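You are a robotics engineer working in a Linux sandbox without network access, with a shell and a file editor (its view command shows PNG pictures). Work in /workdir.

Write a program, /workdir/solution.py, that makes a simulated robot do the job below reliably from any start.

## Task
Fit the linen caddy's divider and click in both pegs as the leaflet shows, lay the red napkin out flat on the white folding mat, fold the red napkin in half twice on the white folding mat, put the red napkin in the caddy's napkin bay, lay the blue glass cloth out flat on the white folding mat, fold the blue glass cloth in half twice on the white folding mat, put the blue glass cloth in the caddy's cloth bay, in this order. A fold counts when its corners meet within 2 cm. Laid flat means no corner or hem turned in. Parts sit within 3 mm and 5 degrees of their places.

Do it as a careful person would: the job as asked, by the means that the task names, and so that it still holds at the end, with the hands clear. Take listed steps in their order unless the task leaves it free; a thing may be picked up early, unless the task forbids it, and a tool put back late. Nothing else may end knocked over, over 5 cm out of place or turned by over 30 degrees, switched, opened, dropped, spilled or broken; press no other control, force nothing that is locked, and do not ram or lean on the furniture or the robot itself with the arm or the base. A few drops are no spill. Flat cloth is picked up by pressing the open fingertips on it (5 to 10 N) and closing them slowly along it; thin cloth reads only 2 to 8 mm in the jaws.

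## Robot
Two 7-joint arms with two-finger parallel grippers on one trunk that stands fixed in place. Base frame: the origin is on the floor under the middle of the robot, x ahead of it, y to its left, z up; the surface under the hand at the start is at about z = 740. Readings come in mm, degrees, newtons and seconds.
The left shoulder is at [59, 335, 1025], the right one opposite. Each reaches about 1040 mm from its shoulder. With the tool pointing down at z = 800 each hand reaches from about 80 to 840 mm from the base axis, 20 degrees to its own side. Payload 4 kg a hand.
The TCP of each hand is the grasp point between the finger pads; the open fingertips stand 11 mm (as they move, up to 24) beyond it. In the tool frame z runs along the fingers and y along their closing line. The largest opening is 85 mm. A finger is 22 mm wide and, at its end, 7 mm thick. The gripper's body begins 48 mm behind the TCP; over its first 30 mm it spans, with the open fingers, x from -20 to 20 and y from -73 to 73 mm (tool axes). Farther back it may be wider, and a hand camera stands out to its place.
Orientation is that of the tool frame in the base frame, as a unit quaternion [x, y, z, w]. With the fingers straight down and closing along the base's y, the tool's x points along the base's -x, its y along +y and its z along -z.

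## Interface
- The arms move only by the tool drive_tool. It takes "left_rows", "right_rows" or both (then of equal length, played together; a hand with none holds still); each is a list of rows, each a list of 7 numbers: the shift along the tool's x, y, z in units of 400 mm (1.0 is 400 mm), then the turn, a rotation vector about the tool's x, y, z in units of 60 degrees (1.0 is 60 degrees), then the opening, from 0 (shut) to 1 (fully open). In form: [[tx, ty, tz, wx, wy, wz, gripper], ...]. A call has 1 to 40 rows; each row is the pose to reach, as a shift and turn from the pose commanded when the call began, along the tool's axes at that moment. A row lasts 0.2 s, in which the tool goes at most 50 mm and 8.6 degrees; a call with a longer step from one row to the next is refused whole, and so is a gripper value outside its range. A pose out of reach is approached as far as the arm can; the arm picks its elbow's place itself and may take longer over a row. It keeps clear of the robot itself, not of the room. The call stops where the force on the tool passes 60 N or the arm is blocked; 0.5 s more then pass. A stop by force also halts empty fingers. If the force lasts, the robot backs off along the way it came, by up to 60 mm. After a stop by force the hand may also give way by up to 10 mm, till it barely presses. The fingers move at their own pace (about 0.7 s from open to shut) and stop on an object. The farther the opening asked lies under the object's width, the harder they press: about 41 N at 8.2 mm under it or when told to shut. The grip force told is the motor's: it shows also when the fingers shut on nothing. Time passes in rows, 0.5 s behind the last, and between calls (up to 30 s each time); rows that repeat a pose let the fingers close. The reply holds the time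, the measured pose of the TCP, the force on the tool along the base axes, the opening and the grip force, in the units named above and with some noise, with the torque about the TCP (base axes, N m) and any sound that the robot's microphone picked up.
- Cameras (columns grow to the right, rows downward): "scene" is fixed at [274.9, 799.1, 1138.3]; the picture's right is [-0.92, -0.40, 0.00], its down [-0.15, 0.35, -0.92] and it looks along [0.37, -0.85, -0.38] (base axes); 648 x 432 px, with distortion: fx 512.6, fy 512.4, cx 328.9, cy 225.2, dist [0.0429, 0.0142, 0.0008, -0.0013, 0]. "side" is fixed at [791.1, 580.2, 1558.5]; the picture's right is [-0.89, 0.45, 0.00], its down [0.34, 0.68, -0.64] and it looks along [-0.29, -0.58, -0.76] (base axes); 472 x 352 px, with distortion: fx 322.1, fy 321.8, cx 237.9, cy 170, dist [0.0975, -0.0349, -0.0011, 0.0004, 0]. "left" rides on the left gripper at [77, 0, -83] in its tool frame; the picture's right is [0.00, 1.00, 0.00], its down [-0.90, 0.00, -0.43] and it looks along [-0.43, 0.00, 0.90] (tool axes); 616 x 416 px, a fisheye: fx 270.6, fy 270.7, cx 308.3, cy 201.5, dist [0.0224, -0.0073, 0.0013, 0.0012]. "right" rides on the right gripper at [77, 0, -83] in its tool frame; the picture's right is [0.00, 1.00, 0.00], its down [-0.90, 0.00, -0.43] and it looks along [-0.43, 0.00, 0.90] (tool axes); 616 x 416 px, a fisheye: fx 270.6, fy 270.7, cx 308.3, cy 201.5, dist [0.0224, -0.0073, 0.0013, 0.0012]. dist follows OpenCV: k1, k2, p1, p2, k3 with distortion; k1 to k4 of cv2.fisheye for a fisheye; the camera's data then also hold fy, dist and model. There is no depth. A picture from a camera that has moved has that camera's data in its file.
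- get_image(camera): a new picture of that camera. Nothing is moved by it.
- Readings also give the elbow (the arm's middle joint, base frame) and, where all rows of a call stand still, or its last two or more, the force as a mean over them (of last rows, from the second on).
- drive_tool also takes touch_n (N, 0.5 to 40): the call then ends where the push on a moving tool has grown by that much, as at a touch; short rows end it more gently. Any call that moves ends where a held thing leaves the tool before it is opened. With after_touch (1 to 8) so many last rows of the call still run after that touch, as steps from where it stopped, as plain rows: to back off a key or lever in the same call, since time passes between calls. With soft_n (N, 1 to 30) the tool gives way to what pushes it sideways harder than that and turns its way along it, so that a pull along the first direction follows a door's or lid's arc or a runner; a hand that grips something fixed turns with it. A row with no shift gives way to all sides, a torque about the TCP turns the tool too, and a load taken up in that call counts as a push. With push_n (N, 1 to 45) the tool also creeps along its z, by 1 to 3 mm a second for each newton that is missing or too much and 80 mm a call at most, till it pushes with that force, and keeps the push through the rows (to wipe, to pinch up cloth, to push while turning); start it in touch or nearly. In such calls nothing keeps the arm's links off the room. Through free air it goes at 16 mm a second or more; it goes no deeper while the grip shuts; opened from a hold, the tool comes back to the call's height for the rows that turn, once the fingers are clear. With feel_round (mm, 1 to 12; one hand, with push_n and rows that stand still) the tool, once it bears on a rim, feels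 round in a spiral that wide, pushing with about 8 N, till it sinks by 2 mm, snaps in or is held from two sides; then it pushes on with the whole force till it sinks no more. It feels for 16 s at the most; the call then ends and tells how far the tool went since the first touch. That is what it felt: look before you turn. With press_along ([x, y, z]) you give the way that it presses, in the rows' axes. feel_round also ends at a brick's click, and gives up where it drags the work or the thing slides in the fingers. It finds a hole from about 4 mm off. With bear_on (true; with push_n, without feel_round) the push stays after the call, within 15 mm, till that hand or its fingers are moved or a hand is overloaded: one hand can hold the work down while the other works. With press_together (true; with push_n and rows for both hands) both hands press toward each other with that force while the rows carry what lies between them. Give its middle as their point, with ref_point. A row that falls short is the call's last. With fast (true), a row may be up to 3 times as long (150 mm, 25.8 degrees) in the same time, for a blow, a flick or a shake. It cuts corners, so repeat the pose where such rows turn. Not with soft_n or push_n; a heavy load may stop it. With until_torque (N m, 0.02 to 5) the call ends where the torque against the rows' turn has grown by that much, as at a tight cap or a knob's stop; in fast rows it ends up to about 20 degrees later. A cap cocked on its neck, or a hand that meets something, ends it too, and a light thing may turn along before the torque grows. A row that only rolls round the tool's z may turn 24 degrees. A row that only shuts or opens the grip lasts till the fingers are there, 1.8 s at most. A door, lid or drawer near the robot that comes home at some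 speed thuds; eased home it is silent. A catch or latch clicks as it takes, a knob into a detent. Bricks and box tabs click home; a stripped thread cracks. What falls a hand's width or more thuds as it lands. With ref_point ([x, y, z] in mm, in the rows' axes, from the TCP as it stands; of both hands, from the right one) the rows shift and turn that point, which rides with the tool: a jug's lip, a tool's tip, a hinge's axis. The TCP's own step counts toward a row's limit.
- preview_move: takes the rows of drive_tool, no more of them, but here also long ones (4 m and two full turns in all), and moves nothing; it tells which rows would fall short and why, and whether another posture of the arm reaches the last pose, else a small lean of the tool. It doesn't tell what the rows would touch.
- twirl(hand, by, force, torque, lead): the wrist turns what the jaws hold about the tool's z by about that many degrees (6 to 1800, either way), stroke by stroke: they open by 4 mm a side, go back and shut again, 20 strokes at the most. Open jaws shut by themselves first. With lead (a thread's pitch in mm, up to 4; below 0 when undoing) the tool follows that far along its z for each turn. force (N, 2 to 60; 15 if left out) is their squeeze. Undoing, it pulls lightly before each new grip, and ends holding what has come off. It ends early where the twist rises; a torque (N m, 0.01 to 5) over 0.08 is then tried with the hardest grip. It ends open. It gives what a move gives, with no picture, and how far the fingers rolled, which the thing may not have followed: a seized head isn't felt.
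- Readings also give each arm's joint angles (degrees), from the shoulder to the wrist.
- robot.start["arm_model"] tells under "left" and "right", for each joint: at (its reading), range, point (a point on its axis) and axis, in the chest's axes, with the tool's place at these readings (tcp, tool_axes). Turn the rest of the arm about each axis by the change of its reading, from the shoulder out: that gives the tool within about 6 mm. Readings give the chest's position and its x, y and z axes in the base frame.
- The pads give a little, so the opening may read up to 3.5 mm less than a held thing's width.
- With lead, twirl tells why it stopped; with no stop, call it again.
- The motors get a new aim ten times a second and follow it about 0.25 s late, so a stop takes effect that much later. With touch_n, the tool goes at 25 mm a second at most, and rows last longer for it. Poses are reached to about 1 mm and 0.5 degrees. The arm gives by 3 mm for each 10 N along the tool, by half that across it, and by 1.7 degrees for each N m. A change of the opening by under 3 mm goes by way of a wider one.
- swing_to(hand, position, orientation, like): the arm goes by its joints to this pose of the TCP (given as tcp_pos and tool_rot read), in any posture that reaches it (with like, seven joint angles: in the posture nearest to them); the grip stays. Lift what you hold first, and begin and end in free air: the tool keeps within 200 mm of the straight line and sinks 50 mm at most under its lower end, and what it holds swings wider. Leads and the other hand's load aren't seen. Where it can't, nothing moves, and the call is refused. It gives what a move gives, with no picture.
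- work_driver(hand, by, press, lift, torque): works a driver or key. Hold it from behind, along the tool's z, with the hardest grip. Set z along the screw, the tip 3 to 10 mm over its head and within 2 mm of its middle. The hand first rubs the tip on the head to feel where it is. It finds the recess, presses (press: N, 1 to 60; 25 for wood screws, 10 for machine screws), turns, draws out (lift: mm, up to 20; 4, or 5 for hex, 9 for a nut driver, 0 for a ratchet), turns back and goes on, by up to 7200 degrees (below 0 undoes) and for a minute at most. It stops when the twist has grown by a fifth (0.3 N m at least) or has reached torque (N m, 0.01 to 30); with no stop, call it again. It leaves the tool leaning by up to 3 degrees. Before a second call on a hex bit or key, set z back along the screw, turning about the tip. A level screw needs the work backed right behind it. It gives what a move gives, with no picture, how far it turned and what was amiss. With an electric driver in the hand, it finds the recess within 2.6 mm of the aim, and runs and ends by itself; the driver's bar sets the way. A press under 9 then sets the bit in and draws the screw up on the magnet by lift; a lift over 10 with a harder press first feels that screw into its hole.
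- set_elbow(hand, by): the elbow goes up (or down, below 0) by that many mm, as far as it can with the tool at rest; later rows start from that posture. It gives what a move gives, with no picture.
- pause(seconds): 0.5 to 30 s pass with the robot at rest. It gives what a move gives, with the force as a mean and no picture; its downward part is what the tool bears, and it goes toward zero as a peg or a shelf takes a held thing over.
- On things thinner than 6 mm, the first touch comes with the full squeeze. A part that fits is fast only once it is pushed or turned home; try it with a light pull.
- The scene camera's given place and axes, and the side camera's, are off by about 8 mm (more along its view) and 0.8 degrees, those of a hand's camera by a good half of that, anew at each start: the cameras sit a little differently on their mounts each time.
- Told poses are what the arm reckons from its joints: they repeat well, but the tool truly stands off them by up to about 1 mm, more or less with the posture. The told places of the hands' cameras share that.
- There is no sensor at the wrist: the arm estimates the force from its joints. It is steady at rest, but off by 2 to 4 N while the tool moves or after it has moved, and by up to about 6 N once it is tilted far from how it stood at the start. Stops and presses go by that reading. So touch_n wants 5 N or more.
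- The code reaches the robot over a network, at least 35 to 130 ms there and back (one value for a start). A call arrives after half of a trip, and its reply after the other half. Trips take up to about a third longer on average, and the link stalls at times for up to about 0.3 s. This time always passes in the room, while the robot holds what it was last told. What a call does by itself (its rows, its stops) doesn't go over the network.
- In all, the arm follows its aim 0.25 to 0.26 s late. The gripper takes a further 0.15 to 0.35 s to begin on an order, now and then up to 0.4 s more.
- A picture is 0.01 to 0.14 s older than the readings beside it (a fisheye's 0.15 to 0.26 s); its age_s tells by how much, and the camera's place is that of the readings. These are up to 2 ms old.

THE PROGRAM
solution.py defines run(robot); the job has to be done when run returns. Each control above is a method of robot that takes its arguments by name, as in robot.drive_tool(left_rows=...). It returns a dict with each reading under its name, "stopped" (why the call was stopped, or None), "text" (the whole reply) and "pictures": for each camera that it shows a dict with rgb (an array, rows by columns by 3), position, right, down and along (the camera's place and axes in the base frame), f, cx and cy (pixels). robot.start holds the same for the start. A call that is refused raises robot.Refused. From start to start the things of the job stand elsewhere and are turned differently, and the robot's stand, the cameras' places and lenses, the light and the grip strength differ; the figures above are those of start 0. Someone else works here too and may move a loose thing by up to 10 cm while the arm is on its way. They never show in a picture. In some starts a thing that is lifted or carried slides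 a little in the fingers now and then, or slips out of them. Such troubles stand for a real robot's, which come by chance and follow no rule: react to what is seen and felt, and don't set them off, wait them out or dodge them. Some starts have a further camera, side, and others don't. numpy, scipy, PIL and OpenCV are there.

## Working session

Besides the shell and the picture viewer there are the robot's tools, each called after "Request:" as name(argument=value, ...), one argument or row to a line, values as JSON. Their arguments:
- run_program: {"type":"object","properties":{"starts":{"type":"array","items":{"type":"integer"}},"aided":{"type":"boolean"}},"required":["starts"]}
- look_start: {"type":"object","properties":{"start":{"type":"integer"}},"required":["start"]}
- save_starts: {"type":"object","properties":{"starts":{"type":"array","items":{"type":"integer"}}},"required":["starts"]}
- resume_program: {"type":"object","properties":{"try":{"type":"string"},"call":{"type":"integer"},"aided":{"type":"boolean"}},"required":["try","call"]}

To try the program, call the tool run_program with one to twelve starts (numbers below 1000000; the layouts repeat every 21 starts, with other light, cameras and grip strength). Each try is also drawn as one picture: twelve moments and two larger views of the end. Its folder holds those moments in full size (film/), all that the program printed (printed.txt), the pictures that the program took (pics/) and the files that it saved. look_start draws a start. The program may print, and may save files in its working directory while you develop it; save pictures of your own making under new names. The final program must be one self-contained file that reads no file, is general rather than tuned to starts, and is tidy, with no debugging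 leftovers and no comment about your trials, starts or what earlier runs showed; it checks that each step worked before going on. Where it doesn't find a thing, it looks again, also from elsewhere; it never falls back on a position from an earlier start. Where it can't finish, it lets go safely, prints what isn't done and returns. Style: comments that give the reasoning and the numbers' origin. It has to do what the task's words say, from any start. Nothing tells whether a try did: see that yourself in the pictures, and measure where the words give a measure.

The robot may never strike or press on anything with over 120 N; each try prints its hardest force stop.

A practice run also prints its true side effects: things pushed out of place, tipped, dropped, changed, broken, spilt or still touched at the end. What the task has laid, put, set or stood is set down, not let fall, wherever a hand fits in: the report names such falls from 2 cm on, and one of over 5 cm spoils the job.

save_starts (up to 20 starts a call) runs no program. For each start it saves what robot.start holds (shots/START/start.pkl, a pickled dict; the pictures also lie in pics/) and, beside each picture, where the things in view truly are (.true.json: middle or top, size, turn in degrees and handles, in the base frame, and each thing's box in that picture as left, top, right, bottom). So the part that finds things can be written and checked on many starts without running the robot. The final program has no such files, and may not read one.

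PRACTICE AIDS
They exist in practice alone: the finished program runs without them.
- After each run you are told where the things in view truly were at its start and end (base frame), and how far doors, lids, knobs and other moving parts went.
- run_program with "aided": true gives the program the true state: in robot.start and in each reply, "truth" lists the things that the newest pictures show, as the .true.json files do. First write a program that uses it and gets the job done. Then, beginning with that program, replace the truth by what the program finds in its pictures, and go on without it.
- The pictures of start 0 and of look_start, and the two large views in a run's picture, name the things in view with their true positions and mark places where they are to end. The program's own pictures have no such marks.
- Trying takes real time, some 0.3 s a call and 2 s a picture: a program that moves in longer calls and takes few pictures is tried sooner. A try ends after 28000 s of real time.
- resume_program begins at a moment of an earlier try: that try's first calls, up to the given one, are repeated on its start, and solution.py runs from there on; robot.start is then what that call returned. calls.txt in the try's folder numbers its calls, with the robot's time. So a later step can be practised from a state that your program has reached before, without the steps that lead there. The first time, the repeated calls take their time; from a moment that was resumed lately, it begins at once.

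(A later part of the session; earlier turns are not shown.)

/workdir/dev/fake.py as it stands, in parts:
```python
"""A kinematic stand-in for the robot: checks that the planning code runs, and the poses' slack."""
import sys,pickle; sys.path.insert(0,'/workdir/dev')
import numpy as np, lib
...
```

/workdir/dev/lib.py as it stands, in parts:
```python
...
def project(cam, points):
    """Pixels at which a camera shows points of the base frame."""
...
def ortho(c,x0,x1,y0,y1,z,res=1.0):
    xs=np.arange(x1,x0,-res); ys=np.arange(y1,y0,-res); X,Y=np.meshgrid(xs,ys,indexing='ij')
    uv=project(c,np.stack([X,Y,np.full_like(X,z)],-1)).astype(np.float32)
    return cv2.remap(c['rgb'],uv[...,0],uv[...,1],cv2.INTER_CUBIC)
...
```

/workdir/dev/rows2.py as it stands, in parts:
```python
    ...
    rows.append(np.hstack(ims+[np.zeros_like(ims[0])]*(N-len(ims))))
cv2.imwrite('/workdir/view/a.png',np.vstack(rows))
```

```bash
cd /workdir; for d in runs/050_*; do echo "== $d"; grep -E '^(red|blue) |DEFECTS|^ONCE|^TWICE|^STOWED|SETBACK|Laying|SHORT|PREVIEW|^  pinched|over pitch|above|down|room|stow options' $d/log.txt | awk '/DEFECTS/{last=$0; next} {if(last!="" && /^ONCE/){print last; last=""} print}' | cut -c1-260 | tail -n 19; done
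```

```text
== runs/050_start1262
  pinched [('l', 'W42', 'lean0', 2.5), ('r', 'W42', 'lean0', 2.5)]  l:c2[-17, 0, 15] r:c3[-47, -35, -15]
  TRUTH down  l:c2[-15, 0, 15] r:c3[-8, 76, -25] t=106 [[20, -199, 22], [-90, 36, 1], [127, 149, 20], [85, -60, 13]] open 0.65 top 30 d [261, 246, 214, 153, 365, 201]
  pinched [('l', 'W32', 'lean4', 2.0), ('r', 'W32', 'lean0', 2.0)]  l:c2[-2, -1, -2] r:c1[1, 0, -1]
  TRUTH down  l:c2[-5, -1, -1] r:c1[2, -1, -1] t=144 [[-138, -138, 1], [140, -124, 8], [141, 131, 7], [-87, 111, 22]] open 0.95 top 22 d [279, 256, 230, 256, 389, 328]
  pinched [('l', 'W40', 'lean0', 1.5), ('r', 'W40', 'lean0', 1.5)]  l:c0[-18, -3, -4] r:c1[11, 1, 13]
  over pitch [-3, -3] lean [0, 4]  l:c0[-17, -6, -2] l:c3[-10, -18, -6] r:c1[12, 0, 13] r:c2[18, -22, 3]
  room {'left': 24, 'right': 24}
  DEFECTS  c0NR(in -4 side 4 z 1 gap 2) c1FR(in 1 side -4 z 12 gap 1) c2FL(in -1 side -2 z 8 gap 1) c3NL(in 15 side 0 z 12 gap 6) d [297, 289, 277, 283] open 0.97
ONCE t=217 sides [288, 131, 294, 142] l(ahead -9 in -13 z 12/3) r(ahead 3 in 12 z 4/7) top 18
  pinched [('l', 'W41', 'lean3', 2.0), ('r', 'W42', 'lean-27', 2.5)]  l:c3[1, -15, -10] l:c0[23, -6, 20] r:c3[-71, 16, -54]
  over pitch [-3, -3] lean [3, -28]  l:c0[19, -9, 18] l:c1[27, 5, -14] l:c2[21, 19, -12] r:c3[-14, 71, -6]
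  room {'left': 24, 'right': 24}
TWICE t=257 sides [148, 144, 149, 138] SPREAD xy 155 3d 155 L2-4 [[-13, 6], [31, 0], [-88, -100]] z [5, 2, 12, 13] top 24
  stow options [(38.0, -176, 0), (45.0, -176, 90), (50.0, -176, -90), (59.0, -176, 180)]
  pinched [('l', 'W42', 'lean0', 2.0)]  l:c2[-22, 13, -9] l:c0[-23, -12, 10] l:c1[-28, 24, -14]
  above  l:c0[-26, -10, 7] 2.0
  down  l:c0[-28, -9, 6]
  room {'left': np.float64(20.0)}
STOWED t=301 sides [239, 220, 251, 204] SPREAD xy 227 3d 228 L2-4 [[-122, 3], [-10, 201], [-199, 77]] z [22, 8, 14, 2] top 58 in bay [-135. -185.] [68. 82.]
== runs/050_start1284
  pinched [('l', 'W32', 'lean0', 1.9), ('r', 'W32', 'lean0', 0.0)]  l:c1[0, 0, 6] r:c0[2, 0, -1]
  pinched [('r', 'W41', 'lean0', 1.6)]  r:c0[11, 1, 6]
  TRUTH down  l:c1[0, 0, 5] r:c0[12, 0, 8] t=244 [[138, -133, 15], [146, 135, 14], [-157, 138, 3], [-143, -128, 20]] open 0.99 top 20 d [269, 304, 267, 282, 402, 392]
  pinched [('r', 'W40', 'lean0', 0.0), ('l', 'W40', 'lean0', 2.4)]  r:c0[6, -9, 5] l:c1[-3, 0, -2]
  pinched [('r', 'W49', 'lean0', 2.4)]  r:c0[-2, 0, 15]
  over pitch [-3, -3] lean [4, 0]  r:c0[-2, 0, 15] r:c3[22, 18, 0] l:c1[-3, 0, -1] l:c2[-19, 23, -2]
  room {'right': 24, 'left': 24}
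  DEFECTS  c0FR(in -3 side -1 z 1 gap 1) c1FL(in -5 side 0 z 1 gap 2) c2NL(in -4 side -0 z 4 gap 2) c3NR(in 0 side -2 z 15 gap 4) d [277, 312, 277, 302] open 1.0
ONCE t=331 sides [159, 283, 169, 282] l(ahead -1 in 17 z 16/4) r(ahead 35 in 14 z 6/10) top 16
  pinched [('l', 'W41', 'lean0', 3.2), ('r', 'W42', 'lean-8', 1.9)]  l:c0[21, 1, 8] l:c3[-23, -33, 4] r:c3[-103, 29, -16]
  over pitch [-3, -3] lean [0, -8]  l:c1[5, 17, 3] l:c0[20, 1, 6] l:c2[1, 28, -8] r:c3[-23, 80, 37]
  room {'left': 24, 'right': 24}
TWICE t=381 sides [160, 140, 156, 143] SPREAD xy 167 3d 169 L2-4 [[5, 13], [-5, 22], [-109, -109]] z [1, 12, 7, 32] top 32
  stow options [(7.0, -87, 90), (19.0, -87, -180), (20.0, -87, 0), (39.0, 0, -180)]
  pinched [('l', 'W62', 'lean-7', 5.6)]  l:c2[-9, -13, -7] l:c1[-22, -5, -5] l:c0[-31, -11, -5]
  above  l:c2[-10, -13, -8] l:c1[-23, -4, -4] l:c0[-31, -10, -5] 5.6
  down  l:c2[-9, 0, -13] l:c1[-23, -4, -4] l:c0[-31, -10, -6]
  room {'left': 24}
STOWED t=424 sides [148, 163, 173, 162] SPREAD xy 175 3d 176 L2-4 [[3, 54], [-18, 50], [117, -61]] z [3, 3, 5, 27] top 39 in bay [-95. -67.] [79. 95.]
== runs/050_start1310
red {'first': (28, 40, 2.2), 'fsmooth': False, 'stow': 'diag', 'stowW': 56}
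  pinched [('r', 'W42', 'lean0', 3.0)]  r:c0[13, -30, -17] r:c3[-36, -10, -16]
  pinched [('l', 'W39', 'lean0', 2.3), ('r', 'W42', 'lean0', 1.9)]  l:c1[-9, 0, 9] l:c2[7, -1, 11] r:c3[-56, -30, -13]
  TRUTH down  l:c1[-8, 0, 9] l:c2[5, -1, 11] r:c3[37, 48, -3] t=100 [[13, -83, 6], [134, 148, 18], [144, 139, 19], [80, -124, 22]] open 0.28 top 32 d [261, 13, 271, 80, 258, 278]
  pinched [('l', 'W32', 'lean0', 1.9), ('r', 'W32', 'lean0', 1.5)]  l:c2[8, -1, -1] l:c1[11, 0, 11] r:c0[4, 1, 8]
  TRUTH down  l:c2[5, 0, -1] l:c1[12, 1, 11] r:c0[4, 0, 8] t=141 [[142, -122, 15], [131, 145, 19], [134, 135, 9], [27, -89, 11]] open 0.36 top 36 d [268, 14, 249, 119, 258, 257]
  pinched [('l', 'W32', 'lean0', 1.5), ('r', 'W52', 'lean0', 1.9)]  l:c1[-10, -1, 8] l:c2[5, -21, -9] r:c3[11, 0, 14]
  TRUTH down  l:c1[-10, -1, 8] r:c3[13, -1, 14] r:c0[36, -9, -10] t=183 [[154, -103, 0], [133, 157, 17], [-20, 54, 17], [149, -131, 20]] open 0.41 top 45 d [262, 185, 252, 34, 236, 289]
  pinched [('l', 'W32', 'lean-3', 1.9), ('r', 'W32', 'lean0', 1.5)]  l:c1[12, 0, 7] r:c2[0, 0, 12]
  TRUTH down  l:c1[10, 1, 7] r:c2[-1, 0, 13] t=222 [[-130, 124, 8], [119, 124, 13], [129, -132, 18], [-149, -121, 2]] open 0.82 top 33 d [250, 257, 279, 246, 365, 364]
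  PREVIEW left hand would fall short: row 12 (row 12: joint 7 at its end (1 is at the shoulder); short by 1.0 mm and 5.0 degrees; another posture of the arm reaches the last pose)
Laying out the red cloth: the arms would not reach.
  pinched [('l', 'W32', 'lean0', 1.5), ('r', 'W32', 'lean-12', 1.9)]  l:c0[-10, 1, -1] r:c3[3, 0, 2]
  TRUTH down  l:c1[103, 235, -88] r:c3[1, 1, 2] t=296 [[-156, -223, -1], [-15, -114, 6], [-87, -268, 17], [88, -274, 10]] open 0.32 top 33 d [178, 170, 176, 250, 84, 190]
  pinched [('r', 'W32', 'lean0', 1.9)]  r:c3[0, 0, 18]
SETBACK the red cloth won't lie flat
== runs/050_start1336
  pinched [('l', 'W32', 'lean-3', 3.6), ('r', 'W32', 'lean-12', 2.4)]  l:c2[-36, -25, -8] r:c1[-6, 0, 20]
  TRUTH down  l:c2[-7, 54, -33] r:c1[-5, 1, 15] t=217 [[-140, -91, 1], [90, -191, 20], [37, 100, 1], [136, -23, 1]] open 0.52 top 27 d [252, 297, 158, 285, 261, 175]
  pinched [('l', 'W32', 'lean0', 2.0), ('r', 'W32', 'lean0', 2.4)]  l:c0[2, 0, 1] r:c1[-5, 1, 1]
  TRUTH down  l:c0[0, 0, -1] r:c1[-6, 0, 1] t=256 [[142, 139, 9], [149, -122, 8], [-142, -125, 1], [-139, 138, 1]] open 0.97 top 17 d [262, 292, 264, 282, 389, 389]
  pinched [('r', 'W36', 'lean0', 2.0), ('l', 'W40', 'lean0', 2.0)]  r:c1[21, -1, 15] l:c0[-21, 1, -1]
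  over pitch [-8, -3] lean [0, 0]  r:c1[21, 0, 14] r:c2[17, 22, -10] l:c0[-23, -2, 0] l:c3[-42, -7, -5]
  room {'right': 24, 'left': 24}
  DEFECTS  c0FL(in -5 side 0 z 3 gap 2) c1FR(in 0 side 1 z 9 gap 1) c2NR(in -9 side 2 z 1 gap 4) c3NL(in -3 side -2 z 1 gap 1) d [278, 307, 267, 312] open 0.98
ONCE t=329 sides [284, 148, 269, 161] l(ahead 31 in 14 z 8/1) r(ahead 6 in -8 z 5/1) top 17
  pinched [('l', 'W41', 'lean-4', 3.2), ('r', 'W42', 'lean-7', 3.6)]  l:c1[26, -1, 7] l:c2[27, 0, 7] r:c1[-121, 0, -17]
  over pitch [-3, -3] lean [-4, -9]  l:c3[7, 22, -11] l:c1[27, -1, 7] l:c2[27, 1, 5] l:c0[39, 2, -8] r:c3[-107, -20, -27]
  room {'left': 24, 'right': 24}
TWICE t=376 sides [140, 157, 149, 163] SPREAD xy 36 3d 37 L2-4 [[-13, 34], [5, 14], [-6, 15]] z [1, 8, 14, 7] top 22
  stow options [(3.0, 1, -180), (15.0, 1, -90), (27.0, -92, 90), (28.0, 1, 0)]
  pinched [('l', 'W42', 'lean0', 3.6)]  l:c0[2, 1, 9] l:c2[-5, -1, 10] l:c3[-7, 9, -15] l:c1[-16, 8, 7]
  above  l:c0[3, 1, 9] l:c2[-4, 0, 9] l:c1[-14, 6, 9] 3.6
  down  l:c0[2, 1, 9] l:c2[-5, 0, 10] l:c1[-17, 6, 8]
  room {'left': np.float64(22.0)}
STOWED t=417 sides [153, 184, 144, 140] SPREAD xy 131 3d 131 L2-4 [[-57, 102], [-47, 122], [-52, 108]] z [3, 6, 17, 9] top 55 in bay [-75. -96.] [81. 82.]
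== runs/050_start1364
  pinched [('l', 'W40', 'lean7', 2.4), ('r', 'W40', 'lean0', 2.1)]  l:c3[-8, -1, 18] r:c0[18, 2, -4]
  over pitch [-3, -3] lean [8, 24]  l:c3[-9, 0, 18] l:c2[-24, -24, -1] r:c0[19, 2, -3] r:c1[14, -31, -5]
  room {'left': 24, 'right': 24}
SHORT [('left hand out of reach, approached as far as the arm can', 'row 2 (row 2: the arm would meet the other arm; short by 28.0 mm and 0.0 degrees)')] {'r': [50, 46, 28, 79, -11, 38, -31], 'l': [70, 35, 32, 104, -15, 42, -27]}
SHORT [('left hand out of reach, approached as far as the arm can', 'row 1 (row 1: the arm would meet the other arm; short by 24.0 mm and 0.0 degrees)')] {'l': [70, 33, 33, 103, -14, 44, -28]}
  DEFECTS  c0FR(in -2 side -0 z 2 gap 2) c1FL(in -4 side -8 z 12 gap 0) c2NL(in -7 side 2 z 6 gap 1) c3NR(in -4 side 2 z 12 gap 3) d [286, 283, 296, 294] open 0.97
ONCE t=237 sides [140, 291, 127, 292] l(ahead -3 in 10 z 3/4) r(ahead -7 in -8 z 15/12) top 17
ONCE t=255 sides [140, 292, 127, 290] l(ahead 0 in 3 z 4/2) r(ahead -7 in -8 z 15/12) top 16
  pinched [('l', 'W41', 'lean0', 2.4), ('r', 'W42', 'lean-28', 2.1)]  l:c3[10, 0, 14] l:c2[19, 0, -3] r:c3[-98, 0, -43]
  over pitch [-13, -20] lean [8, -29]  l:c3[10, 0, 14] l:c2[19, 0, -2] l:c0[14, 25, -8] l:c1[29, 15, -9] r:c3[-86, 1, -41]
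  room {'left': np.float64(0.0), 'right': np.float64(14.0)}
TWICE t=295 sides [153, 148, 142, 123] SPREAD xy 37 3d 42 L2-4 [[8, -12], [-27, -23], [-22, -9]] z [11, 15, 33, 24] top 33
TWICE t=311 sides [153, 144, 143, 147] SPREAD xy 30 3d 32 L2-4 [[9, -15], [22, -20], [10, -3]] z [10, 11, 21, 22] top 30
  stow options [(48.0, -97, 90), (62.0, -97, 0), (65.0, -97, 180), (102.0, -97, -90)]
  pinched [('l', 'W62', 'lean0', 3.5)]  l:c0[10, -1, -1] l:c1[4, -3, 12] l:c3[34, -8, 15] l:c2[20, -10, 34]
  above  l:c0[10, 0, -1] l:c1[4, -2, 12] l:c3[36, -5, 14] l:c2[21, -9, 34] 3.5
  down  l:c0[10, -1, -1] l:c1[4, -3, 12] l:c3[34, -9, 11] l:c2[21, -9, 33]
  room {'left': 24}
STOWED t=350 sides [153, 158, 147, 139] SPREAD xy 46 3d 46 L2-4 [[21, -19], [42, -19], [31, -2]] z [9, 5, 6, 19] top 37 in bay [-94. -69.] [77. 94.]
== runs/050_start1383
blue {'first': (18, 40, 2.2), 'fsmooth': True, 'stow': 'diag', 'stowW': 56}
  pinched [('r', 'W43', 'lean0', 3.2)]  r:c1[-6, 4, -8]
  pinched [('l', 'W32', 'lean0', 2.1), ('r', 'W52', 'lean0', 4.0)]  l:c2[7, 3, -14] r:c0[9, -5, -8] r:c1[-26, -6, -14]
  TRUTH down  l:c2[-30, 40, -27] r:c0[6, -7, -10] t=100 [[118, -141, 3], [74, -156, 22], [63, 132, 1], [18, -4, 29]] open 0.35 top 43 d [50, 289, 146, 171, 279, 162]
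  pinched [('l', 'W32', 'lean0', 2.9), ('r', 'W46', 'lean0', 2.5)]  l:c2[-31, 31, -15] r:c3[7, 0, 25]
  TRUTH down  l:c2[-33, 23, -10] r:c3[7, 1, 26] t=139 [[-124, -128, 21], [-120, 49, 20], [88, 68, 5], [126, -105, 31]] open 0.6 top 31 d [178, 210, 179, 252, 290, 291]
  pinched [('l', 'W41', 'lean0', 2.9), ('r', 'W32', 'lean-7', 1.5)]  l:c2[0, 1, 0] r:c0[-4, 0, 16]
  TRUTH down  l:c2[1, 0, 0] r:c0[-4, 0, 16] t=189 [[90, -251, 23], [-63, -68, 25], [89, 132, 9], [-63, -34, 27]] open 0.48 top 27 d [239, 253, 227, 266, 384, 34]
  pinched [('l', 'W43', 'lean0', 2.9), ('r', 'W32', 'lean0', 1.5)]  l:c1[7, -1, 24] l:c3[-32, 16, 22] r:c0[1, 0, 3]
  TRUTH down  l:c1[8, -1, 25] l:c3[-29, 19, 18] r:c0[3, 0, 6] t=225 [[141, -121, 15], [153, 128, 31], [-87, 173, 4], [112, 139, 31]] open 0.48 top 31 d [250, 246, 204, 263, 373, 42]
  pinched [('l', 'W52', 'lean-16', 2.1), ('r', 'W32', 'lean0', 0.0)]  l:c3[9, -2, 17] r:c0[11, 14, -2]
  pinched [('r', 'W41', 'lean0', 0.0)]  r:c0[27, 21, 6]
  pinched [('r', 'W50', 'lean0', 0.0)]  r:c0[28, 28, 6]
Laying out the blue cloth: the fingers missed the cloth.
  pinched [('l', 'W52', 'lean0', 34.0), ('r', 'W32', 'lean4', 0.0)]  l:c3[15, -11, -3] l:c1[37, 20, -2] r:c2[-13, 18, -23]
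  pinched [('r', 'W41', 'lean4', 38.4)]  r:c2[-13, -6, -22]
  TRUTH down  l:c1[-47, 72, 25] r:c0[179, -57, -17] t=369 [[174, -97, 12], [177, 151, 1], [-78, 176, -1], [164, 189, -1]] open 0.52 top 26 d [249, 257, 243, 287, 373, 40]
SETBACK the blue cloth won't lie flat
== runs/050_start1389
red {'first': (28, 40, 2.2), 'fsmooth': True, 'stow': 'hem', 'stowW': 42}
  pinched [('r', 'W42', 'lean0', 2.9)]  r:c0[11, -30, -17] r:c3[-35, -10, -16]
  pinched [('l', 'W33', 'lean0', 2.2), ('r', 'W42', 'lean-4', 2.2)]  l:c1[4, 0, 11] r:c3[-74, -11, -20]
  TRUTH down  l:c1[2, -1, 11] r:c3[50, 21, -8] t=103 [[23, -69, 4], [140, 145, 20], [-52, 31, 10], [86, -154, 7]] open 0.46 top 36 d [245, 224, 232, 105, 126, 305]
  pinched [('l', 'W32', 'lean0', 1.4), ('r', 'W41', 'lean0', 2.2)]  l:c2[-8, 0, 10] r:c3[-51, -6, 29]
  TRUTH down  l:c2[-9, 1, 10] r:c3[-27, 62, -4] t=145 [[46, -160, 2], [-84, 10, 2], [135, 152, 20], [115, -83, 26]] open 0.54 top 47 d [215, 262, 236, 106, 325, 222]
  pinched [('l', 'W32', 'lean0', 1.4), ('r', 'W34', 'lean0', 1.4)]  l:c2[-1, 1, -1] r:c1[11, 0, 3]
  TRUTH down  l:c2[-5, -2, -2] r:c1[11, 0, 3] t=182 [[-130, -153, 1], [145, -127, 10], [140, 137, 7], [-131, 121, 13]] open 0.93 top 22 d [277, 265, 272, 275, 397, 372]
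  pinched [('l', 'W40', 'lean0', 1.4), ('r', 'W40', 'lean0', 2.2)]  l:c0[-28, -6, 13] r:c1[5, 0, 20]
  over pitch [-3, -3] lean [0, 0]  l:c0[-31, 1, 11] l:c3[-30, -28, -6] r:c1[6, -1, 20] r:c2[32, -18, 5]
  room {'left': 24, 'right': 24}
  DEFECTS  c0NR(in -4 side 3 z 1 gap 1) c1FR(in 8 side -6 z 16 gap 3) c2FL(in 1 side 5 z 11 gap 2) c3NL(in -5 side 1 z 1 gap 1) d [288, 282, 294, 283] open 0.96
ONCE t=251 sides [286, 136, 298, 144] l(ahead -4 in -3 z 9/1) r(ahead 5 in 10 z 5/6) top 20
ONCE t=282 sides [264, 212, 285, 134] l(ahead 107 in 34 z 3/1) r(ahead 233 in 123 z -2/3) top 53
  pinched [('l', 'W41', 'lean3', 7.6), ('r', 'W42', 'lean-43', 0.0)]  l:c2[-107, 25, -3] r:c2[36, -27, 14]
  pinched [('r', 'W51', 'lean-43', 2.2)]  r:c2[18, -3, 6]
SETBACK it slid from the fingers
== runs/050_start1415
blue {'first': (28, 40, 2.2), 'fsmooth': True, 'stow': 'hem', 'stowW': 62}
  pinched [('r', 'W42', 'lean0', 3.2)]  r:c3[-50, 15, -14]
  pinched [('l', 'W52', 'lean0', 3.2), ('r', 'W42', 'lean0', 2.3)]  l:c0[-41, 8, 7] r:c3[39, -27, -9]
  TRUTH down  l:c0[-38, 9, 4] r:c3[15, 54, -26] t=104 [[89, 161, 21], [13, 180, -1], [-36, -119, 1], [67, -118, 1]] open 0.6 top 34 d [81, 304, 104, 281, 308, 303]
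Laying out the blue cloth: stopped in row 3 (left hand): the force on the tool passed its limit at 66 N (the readings are from after the stop); the commanded pose is now the measured one.
  pinched [('l', 'W52', 'lean0', 6.9), ('r', 'W32', 'lean0', 2.3)]  l:c0[-79, 29, -9] r:c3[-36, -51, -13]
  TRUTH down  l:c0[-73, 11, -11] r:c3[-31, -57, -27] t=164 [[57, 186, 12], [-24, 182, 0], [-45, -111, 1], [50, -105, 3]] open 0.62 top 50 d [82, 294, 96, 292, 315, 297]
Laying out the blue cloth: stopped in row 3 (left hand): the force on the tool passed its limit at 66 N (the readings are from after the stop); the commanded pose is now the measured one.
Laying out the blue cloth: stopped in row 3 (left hand): the force on the tool passed its limit at 68 N (the readings are from after the stop); the commanded pose is now the measured one.
  pinched [('l', 'W45', 'lean0', 32.9), ('r', 'W32', 'lean0', 2.3)]  l:c0[-63, 72, -20] r:c3[-47, -49, -11]
  TRUTH down  l:c1[92, 283, -105] r:c3[-60, -17, 4] t=251 [[-35, -176, -1], [-58, -144, 9], [-65, -308, 29], [37, -299, 18]] open 0.27 top 45 d [40, 165, 103, 144, 138, 182]
  pinched [('r', 'W38', 'lean0', 2.3)]  r:c3[37, 38, 8]
  pinched [('l', 'W32', 'lean0', 3.7), ('r', 'W38', 'lean0', 2.8)]  l:c1[-8, 1, 10] l:c0[-37, -10, -8] r:c3[53, -31, -10]
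  TRUTH down  l:c1[-8, 1, 10] r:c3[45, -54, -28] t=330 [[-83, 48, 8], [84, 142, 17], [-23, -90, 1], [79, -117, 1]] open 0.43 top 25 d [192, 257, 106, 232, 151, 260]
SETBACK the blue cloth won't lie flat
== runs/050_start1441
  pinched [('l', 'W32', 'lean0', 1.7), ('r', 'W46', 'lean-3', 2.3)]  l:c2[4, 0, 13] r:c3[-51, -59, -20]
  TRUTH down  l:c2[3, 0, 14] r:c3[19, 61, -21] t=106 [[33, -240, 12], [-54, 17, 1], [144, 143, 22], [79, -123, 9]] open 0.57 top 27 d [272, 236, 275, 125, 399, 194]
  pinched [('l', 'W32', 'lean0', 2.0), ('r', 'W42', 'lean0', 2.0)]  l:c1[-1, 0, 0] r:c0[6, 0, 14]
  TRUTH down  l:c1[0, 0, 1] r:c0[6, 1, 18] t=144 [[139, -137, 26], [139, 141, 9], [-139, 156, 1], [-92, -86, 10]] open 0.96 top 26 d [279, 279, 247, 238, 406, 325]
  pinched [('r', 'W40', 'lean0', 2.0), ('l', 'W40', 'lean0', 2.0)]  r:c0[18, 0, 1] l:c1[-17, -9, 7]
  over pitch [-8, -3] lean [0, 0]  r:c3[8, 11, 6] r:c0[18, -2, 1] l:c1[-16, -8, 7] l:c2[-28, 25, -5]
  room {'right': 24, 'left': 24}
  DEFECTS  c0FR(in -4 side 0 z 1 gap 2) c1FL(in -4 side -2 z 7 gap 1) c2NL(in -8 side 4 z 1 gap 2) c3NR(in 16 side -2 z 16 gap 7) d [297, 297, 280, 279] open 0.98
ONCE t=220 sides [282, 140, 303, 148] l(ahead -3 in 6 z 6/1) r(ahead -12 in -7 z 17/13) top 17
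  pinched [('l', 'W41', 'lean-4', 1.7), ('r', 'W42', 'lean-7', 7.6)]  l:c0[17, -7, 11] l:c3[7, -18, 12] r:c3[-106, 22, -9]
  over pitch [-3, -3] lean [-4, -8]  l:c0[18, -6, 11] l:c1[16, 20, -10] l:c2[21, 26, -11] r:c3[-50, 99, 22]
  room {'left': 24, 'right': 24}
TWICE t=267 sides [146, 152, 150, 137] SPREAD xy 152 3d 155 L2-4 [[-6, -5], [-10, -3], [-123, -89]] z [1, 5, 29, 33] top 33
  stow options [(10.0, -44, 45), (16.0, -44, 135), (24.0, -44, -45), (28.0, -44, -135)]
  pinched [('l', 'W56', 'lean3', 3.3)]  l:c1[0, -1, 2] l:c0[1, -1, 37] l:c2[-6, -39, -8]
  above  l:c1[0, -1, 2] l:c0[1, -1, 39] 3.3
  down  l:c1[1, -1, 2] l:c0[1, -1, 38]
  room {'left': np.float64(22.0)}
STOWED t=310 sides [288, 137, 299, 138] SPREAD xy 259 3d 259 L2-4 [[165, 167], [187, 176], [39, -36]] z [-1, 3, 30, 18] top 51 in bay [-136. -169.] [91. 74.]
== runs/050_start1469
  TRUTH down  l:c3[-1, 1, 0] r:c1[-10, 2, -2] t=144 [[58, -116, 14], [114, -132, 6], [-96, 23, 1], [118, 137, 7]] open 0.51 top 42 d [58, 262, 243, 261, 209, 270]
  pinched [('l', 'W32', 'lean0', 1.6), ('r', 'W32', 'lean0', 1.9)]  l:c3[-5, 9, -8] r:c2[0, 0, 0]
  TRUTH down  l:c3[1, 2, -8] r:c2[0, 0, 1] t=184 [[-147, 140, 7], [-142, -130, 1], [146, -119, 9], [143, 128, 1]] open 0.96 top 18 d [271, 289, 248, 291, 392, 385]
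  PREVIEW left hand would fall short: row 4, 5 (row 4: the arm would meet the other arm; short by 11.0 mm and 0.0 degrees; another posture of the arm reaches the last pose)
  pinched [('l', 'W40', 'lean0', 2.6), ('r', 'W40', 'lean11', 2.6)]  l:c0[-23, 2, -2] r:c1[15, 6, -5]
  over pitch [-38, -3] lean [0, 12]  l:c3[4, 4, -9] l:c0[-23, 2, -2] r:c1[16, 6, -5] r:c2[17, -26, -6]
  room {'left': np.float64(16.0), 'right': 24}
  DEFECTS  c0NL(in -7 side -1 z 4 gap 3) c1NR(in -6 side -1 z 1 gap 2) c2FR(in -4 side -3 z 7 gap 2) c3FL(in 28 side 3 z 1 gap 14) d [281, 311, 249, 281] open 0.97
ONCE t=318 sides [144, 276, 142, 272] l(ahead 14 in -24 z 24/1) r(ahead -7 in -2 z 16/7) top 24
  pinched [('r', 'W41', 'lean0', 2.6), ('l', 'W42', 'lean-27', 1.9)]  r:c2[19, 1, -1] r:c1[9, 1, 22] l:c1[-101, -5, -29]
  over pitch [-3, -3] lean [0, -28]  r:c3[-4, 2, -10] r:c2[19, 0, -1] r:c1[9, 0, 22] r:c0[19, -20, 1] l:c3[-79, 0, -62]
  room {'right': 24, 'left': 24}
TWICE t=372 sides [149, 145, 156, 137] SPREAD xy 46 3d 47 L2-4 [[24, 21], [45, 11], [25, 21]] z [1, 10, 8, 12] top 28
  stow options [(71.0, -90, 90), (73.0, -90, -180), (84.0, -90, 0), (125.0, -90, -90)]
  pinched [('l', 'W42', 'lean0', 35.2)]  l:c1[14, 4, -11] l:c2[22, 14, -13] l:c0[19, 24, -14]
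  above  l:c1[104, 8, -270] 35.5
  down  l:c1[-28, 160, 14]
  room {'left': 24}
STOWED t=448 sides [153, 154, 152, 137] SPREAD xy 50 3d 50 L2-4 [[19, 27], [14, 48], [22, 38]] z [1, 4, 4, 4] top 21 in bay [-123. -263.] [  38. -111.]
== runs/050_start1476
  TRUTH down  l:c1[-1, 0, 7] r:c2[1, -15, 9] t=112 [[-155, 106, 3], [131, 109, 17], [122, -120, 23], [-143, -161, 1]] open 0.92 top 23 d [287, 230, 270, 268, 359, 386]
  pinched [('l', 'W32', 'lean0', 1.7), ('r', 'W32', 'lean0', 0.0)]  l:c1[4, -1, 0] r:c0[-3, -8, -8]
  pinched [('r', 'W41', 'lean0', 1.7)]  r:c0[-4, 1, 5]
  TRUTH down  l:c1[0, 0, 0] r:c0[-7, 0, 6] t=206 [[135, -143, 15], [138, 145, 8], [-140, 141, 11], [-126, -152, 1]] open 0.98 top 16 d [289, 279, 294, 262, 396, 398]
  pinched [('r', 'W38', 'lean0', 2.1), ('l', 'W40', 'lean0', 1.7)]  r:c0[33, -4, 6] l:c1[-14, 0, 10]
  over pitch [-3, -3] lean [0, 0]  r:c0[33, -5, 5] l:c1[-15, 0, 10] l:c2[-29, 21, 3]
  room {'right': 24, 'left': 24}
  DEFECTS  c0FR(in -7 side 8 z 3 gap 1) c1FL(in 4 side 0 z 13 gap 1) c2NL(in -1 side 2 z 9 gap 1) c3NR(in -7 side -2 z 1 gap 1) d [293, 294, 299, 295] open 0.99
ONCE t=285 sides [144, 295, 139, 300] l(ahead -11 in 13 z 1/11) r(ahead -8 in 2 z 19/1) top 19
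  pinched [('l', 'W41', 'lean-4', 2.3), ('r', 'W42', 'lean-15', 2.7)]  l:c0[30, -5, 4] l:c3[29, -20, -6] r:c0[-109, 3, -36]
  over pitch [-3, -3] lean [-4, -16]  l:c1[18, 9, -10] l:c0[27, -10, 7] l:c2[29, 25, -6] r:c1[-102, -5, -43]
  room {'left': 24, 'right': 24}
TWICE t=334 sides [137, 147, 155, 148] SPREAD xy 201 3d 201 L2-4 [[-14, -10], [8, 2], [-134, -140]] z [10, 1, 19, 14] top 29
  stow options [(16.0, 1, 180), (19.0, 1, 90), (25.0, 1, 0), (28.0, 1, -90)]
  pinched [('l', 'W62', 'lean-4', 8.4)]  l:c1[3, 1, 3] l:c2[-13, 0, 7] l:c0[-23, 19, 17]
  above  l:c1[3, 2, 3] l:c2[-13, 1, 6] l:c0[-33, 16, 14] 8.4
  down  l:c1[3, 0, 2] l:c2[-14, 0, 5] l:c0[-26, 18, 16]
  room {'left': 24}
STOWED t=371 sides [153, 109, 154, 140] SPREAD xy 208 3d 209 L2-4 [[-5, -18], [-21, 23], [101, -146]] z [7, 3, 3, 15] top 33 in bay [-70. -94.] [69. 82.]
== runs/050_start1504
  pinched [('l', 'W50', 'lean0', 2.8), ('r', 'W44', 'lean0', 3.1)]  l:c3[42, -3, -13] r:c0[8, -3, -16]
  TRUTH down  l:c3[-23, 44, -22] r:c0[18, 18, -16] t=102 [[89, -118, 2], [8, -144, 10], [-33, 159, 1], [62, 116, 2]] open 0.57 top 34 d [85, 307, 105, 236, 303, 266]
  pinched [('l', 'W32', 'lean-7', 1.6), ('r', 'W42', 'lean0', 1.6)]  l:c2[-1, 0, -1] r:c1[-1, 1, 24]
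  TRUTH down  l:c2[-1, 0, -3] r:c1[-2, 0, 21] t=139 [[-130, -161, 3], [132, -143, 27], [122, 147, 7], [-130, 143, 1]] open 0.98 top 27 d [264, 291, 253, 305, 399, 390]
  pinched [('r', 'W40', 'lean0', 2.5), ('l', 'W40', 'lean0', 1.9)]  r:c1[26, -8, -1] l:c2[-18, -11, -1]
  over pitch [-8, -3] lean [0, 0]  r:c1[25, -9, -1] r:c0[33, 26, -9] l:c2[-22, -1, -3] l:c3[-28, 28, -7]
  room {'right': 24, 'left': 24}
  DEFECTS  c0NR(in -8 side 1 z 2 gap 1) c1FR(in -5 side 2 z 1 gap 1) c2FL(in -3 side -2 z 2 gap 1) c3NL(in -4 side -5 z 1 gap 1) d [276, 312, 278, 311] open 0.99
ONCE t=212 sides [127, 301, 128, 310] l(ahead 15 in 7 z 11/1) r(ahead -11 in 9 z 20/2) top 20
  pinched [('l', 'W41', 'lean-3', 2.8), ('r', 'W42', 'lean-19', 1.9)]  l:c1[12, -1, 21] l:c0[34, -1, 5] r:c1[-85, 1, -18]
  over pitch [-3, -3] lean [-4, -20]  l:c1[13, 8, 20] l:c0[33, 0, 5] l:c3[20, 26, -10] l:c2[37, 22, -7] r:c1[-90, -6, -16]
  room {'left': 24, 'right': 24}
TWICE t=260 sides [137, 149, 152, 157] SPREAD xy 29 3d 29 L2-4 [[-5, 16], [17, -3], [-4, 12]] z [1, 1, 2, 14] top 29
  stow options [(27.0, -47, 135), (42.0, -47, 45), (42.0, -47, -135), (60.0, -47, -45)]
  pinched [('l', 'W56', 'lean-20', 2.8)]  l:c1[-4, 0, -5] l:c3[13, 11, -10] l:c2[16, 9, 17] l:c0[16, -4, 40]
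  above  l:c1[-4, 1, -4] l:c0[18, -1, 40] 2.8
  down  l:c1[-3, 1, -5] l:c0[17, -1, 40]
  room {'left': np.float64(14.0)}
STOWED t=301 sides [143, 261, 140, 264] SPREAD xy 251 3d 252 L2-4 [[20, -21], [-86, 207], [-109, 193]] z [9, 4, 3, 35] top 57 in bay [ -99. -176.] [53. 94.]
```

```bash
cd /workdir; cat dev/devhead.py
```

```text
# ---- dev helpers
import time, os, sys, json, pickle
np.set_printoptions(precision=1, suppress=True, linewidth=200)
def show(b,h,tag=''):
    s=b.state; print(tag,h,'t',s['time_s'],'p',s[h+'_tcp_pos'],'F',s[h+'_contact_force'],'o',s[h+'_opening'],'gf',s[h+'_grasp_force'],'q',np.round(s[h+'_joint angles']).astype(int).tolist(), ('STOP '+s['stopped'][:90]) if s['stopped'] else '')
def truth(b,name):
    for t in b.state.get('truth',[]):
        if t['name']==name: return t
def T(b,N,tag=''):
    t=truth(b,N); print(tag,'t=%.1f'%b.state['time_s'],t and (np.array(t['own_corners']).astype(int).tolist(),t['lies_open'],t['top_z']))
def loadpic(f):
    c={k:(np.array(v) if isinstance(v,list) else v) for k,v in json.load(open(f.replace('.png','.json'))).items()}
    c['rgb']=cv2.imread(f)[...,::-1].copy(); return c
def ortho(c,x0,x1,y0,y1,z,res=1.0):
    xs=np.arange(x1,x0,-res); ys=np.arange(y1,y0,-res); X,Y=np.meshgrid(xs,ys,indexing='ij')
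    uv=project(c,np.stack([X,Y,np.full_like(X,z)],-1)).astype(np.float32)
    return cv2.remap(c['rgb'],uv[...,0],uv[...,1],cv2.INTER_CUBIC)
_logf=None
def log(*a):
    global _logf
    if _logf is None: _logf=open('log.txt','w')
    _logf.write(' '.join(str(x) for x in a)+'\n'); _logf.flush()
_print=print
print=log
def tool_of(c):
    F=camera_axes(c); M=np.array([[0,1,0],[-.9,0,-.43],[-.43,0,.9]]).T; M/=np.linalg.norm(M,axis=0); R=F@np.linalg.inv(M); return c['position']-R@[77,0,-83],R
def loadhand(f,err=None,g=85):
    c=loadpic(f); p,R=tool_of(c)
    if err is not None: c=remounted(c,err)
    c['free']=free_pixels(c,p,R,g); return c
_mounts={}
def tool_at(c,s,h):
    if (s,h) not in _mounts:
        st=pickle.load(open('/workdir/shots/%d/start.pkl'%s,'rb')); c0=st['pictures'][h]; R=Rotation.from_quat(st[h+'_tool_rot']).as_matrix()
        _mounts[s,h]=(R.T@(np.array(c0['position'])-st[h+'_tcp_pos']),R.T@camera_axes(c0),st[h+'_opening'])
    t,M,g=_mounts[s,h]; R=Rotation.from_matrix(camera_axes(c)@np.linalg.inv(M)).as_matrix(); return c['position']-R@t,R,g
def probe(bench,what,tag=''):
    b=bench.bot
    if 'truth' not in b.state: return
    n={'red':'red marker peg','blue':'blue marker peg','divider':'caddy divider'}[what]
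    b.picture('scene'); t=truth(b,n); c=truth(b,'linen caddy')
    print('   TRUTH',tag,what,t and (t['centre'],t['yaw'],t['tilt']),'caddy',c and (c['centre'][:2],c['yaw']))
def log(*a,end='\n'):
    global _logf
    if _logf is None: _logf=open('log.txt','w')
    _logf.write(' '.join(str(x) for x in a)+end); _logf.flush()
print=log
_NAMES={'red':'red napkin','blue':'blue glass cloth'}
_n=[0]; _last={}
def cloth_truth(bench):
    t=truth(bench.bot,_NAMES[bench.colour]) if 'truth' in bench.bot.state else None
    return t
def spreads(c):
    d=lambda i,j:int(np.linalg.norm(c[i]-c[j]))
    return [d(0,1),d(1,2),d(2,3),d(3,0),d(0,2),d(1,3)]
def cloth_probe(bench,tag):
    t=cloth_truth(bench)
    if t:
        c=np.array(t['own_corners']); print('  TRUTH',tag,'t=%.0f'%bench.bot.state['time_s'],(c-at(bench.mat,742)).astype(int).tolist(),'open',t['lies_open'],'top',int(t['top_z'])-742,'d',spreads(c))
def sketch(bench,colour,cam,outline,target):
    _n[0]+=1; bench.colour=colour
    v=TopView(cam,target,260,744,1.0); im=np.ascontiguousarray(v.rgb[::-1,::-1,::-1])
    px=lambda p:(int(round(519-(p[1]-v.origin[1]))),int(round(519-(p[0]-v.origin[0]))))
    t=cloth_truth(bench)
    if outline is not None:
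        for p in outline.rim[::3]: cv2.circle(im,px(p),0,(0,255,0),-1)
    if t:
        for k,p in enumerate(t['own_corners']): cv2.circle(im,px(p),4,(0,255,255),1); cv2.putText(im,'%d:%d'%(k,p[2]-742),(px(p)[0]+5,px(p)[1]),0,0.5,(0,0,0),1)
    cv2.putText(im,'%d t%.0f %s'%(_n[0],bench.bot.state['time_s'],t and t['lies_open']),(5,25),0,0.8,(255,0,255),2)
    _last.update(im=im,px=px,name='look%02d.jpg'%_n[0]); cv2.imwrite(_last['name'],im)
    pickle.dump(dict(colour=colour,rim=outline and outline.rim,truth=t,mat=bench.mat,cam={k:x for k,x in cam.items() if k not in ('red','blue','white','grey','light')},tint=bench.eyes.tint[cam['hand']],target=target),open('look%02d.pkl'%_n[0],'wb'))
    print('LOOK',_n[0],colour,outline and 'area %.2f box %s whole %s'%(outline.area/CLOTH_SIDES[colour].prod(),length(outline.box-np.roll(outline.box,1,0))[:2],outline.whole)); cloth_probe(bench,'')
def mark(bench,tag,grips,odds):
    t=cloth_truth(bench); near=[]
    for g in grips:
        cv2.arrowedLine(_last['im'],_last['px'](g.edge-g.outside*g.inward),_last['px'](g.edge+(g.width-g.outside)*g.inward),(255,0,255),2)
        if t: d=length((np.array(t['own_corners'])-g.edge)[:,:2]); o=np.array(t['own_corners'])[d.argmin()]-g.edge; near.append(('c%d'%d.argmin(),int(o@g.inward),int(o@np.cross(UP,g.inward)),'z%d'%(o[2]+g.edge[2]-742)))
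    cv2.putText(_last['im'],tag,(5,510),0,0.7,(255,0,255),2); cv2.imwrite(_last['name'],_last['im'])
    print(' MOVE',tag,np.round(odds,2).tolist(),near)
def checkpoint(bench,tag):
    api=bench.bot.api; ov=bench.overview; al=bench.eyes.album; st=bench.bot.state
    bench.bot.api=None; bench.overview=[]; bench.eyes.album={h:[None]*8 for h in HANDS}; bench.bot.state={k:v for k,v in st.items() if k!='pictures'}
    d={k:v for k,v in bench.__dict__.items() if k not in ('bot','eyes','caddy')}
    pickle.dump(dict(empty=bench.bot.empty,bench=d,caddy=bench.caddy.__dict__,error=bench.eyes.error,tint=bench.eyes.tint,arm_model=st['arm_model']),open('bench.pkl','wb'))
    bench.bot.api=api; bench.overview=ov; bench.eyes.album=al; bench.bot.state=st
    print('CHECKPOINT',tag,'t',st['time_s'],'real %.0f'%(time.time()-_t0),'cpu %.0f'%time.process_time())
_t0=time.time()
def restored(robot,folder):
    d=pickle.load(open('/workdir/runs/%s/bench.pkl'%folder,'rb')); robot.start.setdefault('arm_model',d['arm_model']); robot.start.setdefault('pictures',{})
    bench=Bench(robot); bench.__dict__.update(d['bench']); bench.caddy=Caddy.__new__(Caddy); bench.caddy.__dict__.update(d['caddy'])
    bench.bot.empty=d.get('empty',bench.bot.empty); bench.eyes.error,bench.eyes.tint=d['error'],d['tint']; bench.eyes.album={h:[None]*8 for h in HANDS}
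    return bench
def own(bench): return np.array(cloth_truth(bench)['own_corners'])
def joints(bench,tag=''): print('   q',tag,{h[0]:np.round(bench.bot.state[h+'_joint angles']).astype(int).tolist() for h in HANDS})
def in_jaws(bench,hands):
    t=cloth_truth(bench); out=''
    if t:
        for h in hands:
            d=(np.array(t['own_corners'])-bench.bot.tips(h))@bench.bot.axes(h); o=np.argsort(length(d))
            for k in [o[0]]+[j for j in o[1:] if length(d[j])<45]: out+=' %s:c%d%s'%(h[0],k,(d[k]*[1,1,-1]).round().astype(int).tolist())
    return out
def START():
    import re
    m=re.search(r'start(\d+)',os.getcwd()); return int(m.group(1)) if m else -1
P=dict(short=2,drag_x=-30,until=260,tipW=32,wider=9,press=12,stow='spine',spineW=46,iron=1.5,ironF=8,beyond=True,first=(50,38,2.2),second=[(50,42,4)],level1=8,level2=12,fsmooth=True)
def defects(bench,corners,gaps):
    t=cloth_truth(bench)
    if t is None or corners is None: return
    out=''
    for k,c in enumerate(np.array(t['own_corners'])):
        j=length((corners-c)[:,:2]).argmin(); u=unit(corners.mean(0)-corners[j]); d=c-corners[j]; m=corners[j]-bench.mat
        out+=' c%d%s%s(in %.0f side %.0f z %.0f gap %.0f)'%(k,'NF'[int(m[0]>0)],'RL'[int(m[1]>0)],d@u,d@np.cross(UP,u),c[2]-742,gaps[j])
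    print('  DEFECTS',out,'d',spreads(np.array(t['own_corners']))[:4],'open',t['lies_open'])
def jaw_pictures(bench,hands,tag):
    if 'truth' not in bench.bot.state: return
    for h in hands:
        cam=bench.eyes.look(h); _n.append(0); b=bench.bot
        d=(own(bench)-b.tips(h))@b.axes(h)*[1,1,-1]
        pickle.dump(dict(cam={k:x for k,x in cam.items() if k not in ('red','blue','white','grey','light')},tint=bench.eyes.tint[h],colour=bench.colour,d=d,o=b.opening(h),tag=tag),open('jaw%02d.pkl'%len(_n),'wb'))
def close_up(bench,point,tag):
    if 'truth' not in bench.bot.state: return
    h='left' if point[1]>bench.mat[1] else 'right'
    try:
        bench.alone(h); cam=bench.eyes.view(h,point,190)
    except Setback: return
    pickle.dump(dict(cam={k:x for k,x in cam.items() if k not in ('red','blue','white','grey','light')},tint=bench.eyes.tint[h],colour=bench.colour,corners=own(bench),point=point),open('close_%s.pkl'%tag,'wb'))
ROUNDS=14
MASKS=[]
def report(bench,tag,outline):
    t=cloth_truth(bench); c,g=outline.corners(); out='%s t=%.0f sides %s'%(tag,bench.bot.state['time_s'],length(c-np.roll(c,1,0)).round().astype(int).tolist())
    if t:
        T=np.array(t['own_corners']); D=length((T[:,None]-T)[...,:2]); Z=(T[:,2]-742).astype(int).tolist()
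        if tag=='ONCE':
            pr=min(([(0,1),(3,2)],[(0,3),(1,2)]),key=lambda pr:sum(D[p] for p in pr)); out+=' ERR %s'%[(p,(T[p[1]]-T[p[0]]).round().astype(int).tolist()) for p in pr]
        else: out+=' SPREAD xy %.0f 3d %.0f %s'%(D.max(),length(T[:,None]-T).max(),(T-T.mean(0))[:,:2].round().astype(int).tolist())
        out+=' z %s top %d'%(Z,t['top_z']-742)
    if tag=='STOWED': L=bench.caddy.local(outline.rim)-bench.caddy.local(bench.caddy.bay(bench.colour)); out+=' in bay %s %s'%(L.min(0)[:2].round(),L.max(0)[:2].round())
    print(out); checkpoint(bench,tag)
P.update(short=2,first=(20,40,2.2),second=[(20,41,3.6),(22,42,3.6)],level1=5,level2=9,stow='hem',stowW=42,stowalong=22,stowdrop=4.5)
_L={}
def layers(bench,grips,way):
    """note which corners a fold moves"""
    t=cloth_truth(bench)
    if not t: return
    c=own(bench); order=np.argsort(c@way)
    if t['lies_open']>0.7:
        _L.clear(); _L['first']=way; _L['pairs']={}
        for h,g in grips.items():
            top=min(order[:2],key=lambda k:length(c[k]-g.edge)); side=np.cross(UP,way); side=side*np.sign(side@(c[top]-c.mean(0)))
            _L['pairs'][h]=(top,max(order[2:],key=lambda k:c[k]@side),side)
    elif 'pairs' in _L:
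        _L['second']=way; a,b=sorted(_L['pairs'].values(),key=lambda p:-p[2]@way); _L['stack']=[a[1],a[0],b[0],b[1]]
def report(bench,tag,outline):
    t=cloth_truth(bench); c,g=outline.corners(); out='%s t=%.0f sides %s'%(tag,bench.bot.state['time_s'],length(c-np.roll(c,1,0)).round().astype(int).tolist())
    if t and 'pairs' in _L:
        T=np.array(t['own_corners']); D=length((T[:,None]-T)[...,:2]); Z=(T[:,2]-742).astype(int)
        if tag=='ONCE':
            for h,(a,b,side) in sorted(_L['pairs'].items()): d=T[a]-T[b]; out+=' %s(ahead %.0f in %.0f z %d/%d)'%(h[0],d@_L['first'],-d@side,Z[a],Z[b])
        elif 'stack' in _L:
            S=_L['stack']; out+=' SPREAD xy %.0f 3d %.0f'%(D.max(),length(T[:,None]-T).max())
            ax=np.array([_L['second'],_L['first']]) if tag=='TWICE' else np.eye(3)[:2]
            out+=' L2-4 %s z %s'%(((T[S[1:]]-T[S[0]])@ax.T).round().astype(int).tolist(),Z[S].tolist())
        out+=' top %d'%(t['top_z']-742)
    if tag=='STOWED': L=bench.caddy.local(outline.rim)-bench.caddy.local(bench.caddy.bay(bench.colour)); out+=' in bay %s %s'%(L.min(0)[:2].round(),L.max(0)[:2].round())
    print(out); checkpoint(bench,tag)
```

```bash
cd /workdir; ls runs/050_start1262; cat > dev/cu.py <<'E'
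import sys,glob,pickle; sys.path.insert(0,'/workdir/dev')
from lib import *
tag=sys.argv[1]; R=int(sys.argv[2]); fs=[f for a in sys.argv[3:] for f in sorted(glob.glob('/workdir/runs/%s*/close_%s*.pkl'%(a,tag)))]
ims=[]
for f in fs:
    d=pickle.load(open(f,'rb')); c=d['cam']; p=d['point']; res=2*R/300
    im=ortho(c,p[0]-R,p[0]+R,p[1]-R,p[1]+R,747,res)[:300,:300,::-1].copy()
    g=im.astype(float); g=np.clip(g*1.5,0,255).astype(np.uint8)
    for k,q in enumerate(d['corners']):
        uv=project(c,q[None])[0]; 
        ray=q-c['position']; w=c['position']+ray*(747-c['position'][2])/ray[2]
        px=(int((p[1]+R-w[1])/res),int((p[0]+R-w[0])/res)); cv2.circle(g,px,2,(0,255,255),-1)
    cv2.putText(g,f.split('start')[1][:4],(3,15),0,0.5,(0,0,0),1); ims.append(g)
while len(ims)%6: ims.append(np.zeros_like(ims[0]))
cv2.imwrite('/workdir/view/a.png',np.vstack([np.hstack(ims[k:k+6]) for k in range(0,len(ims),6)]))
E
python3 dev/cu.py once 70 050
```

```text
bench.pkl
calls.txt
close_once0.pkl
close_once1.pkl
close_twice.pkl
film
film.png
jaw02.pkl
jaw03.pkl
jaw04.pkl
log.txt
look01.jpg
look01.pkl
look02.jpg
look02.pkl
look03.jpg
look03.pkl
look04.jpg
look04.pkl
look05.jpg
look05.pkl
look06.jpg
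look06.pkl
look07.jpg
look07.pkl
look08.jpg
look08.pkl
look09.jpg
look09.pkl
pics
printed.txt
solution.py
```

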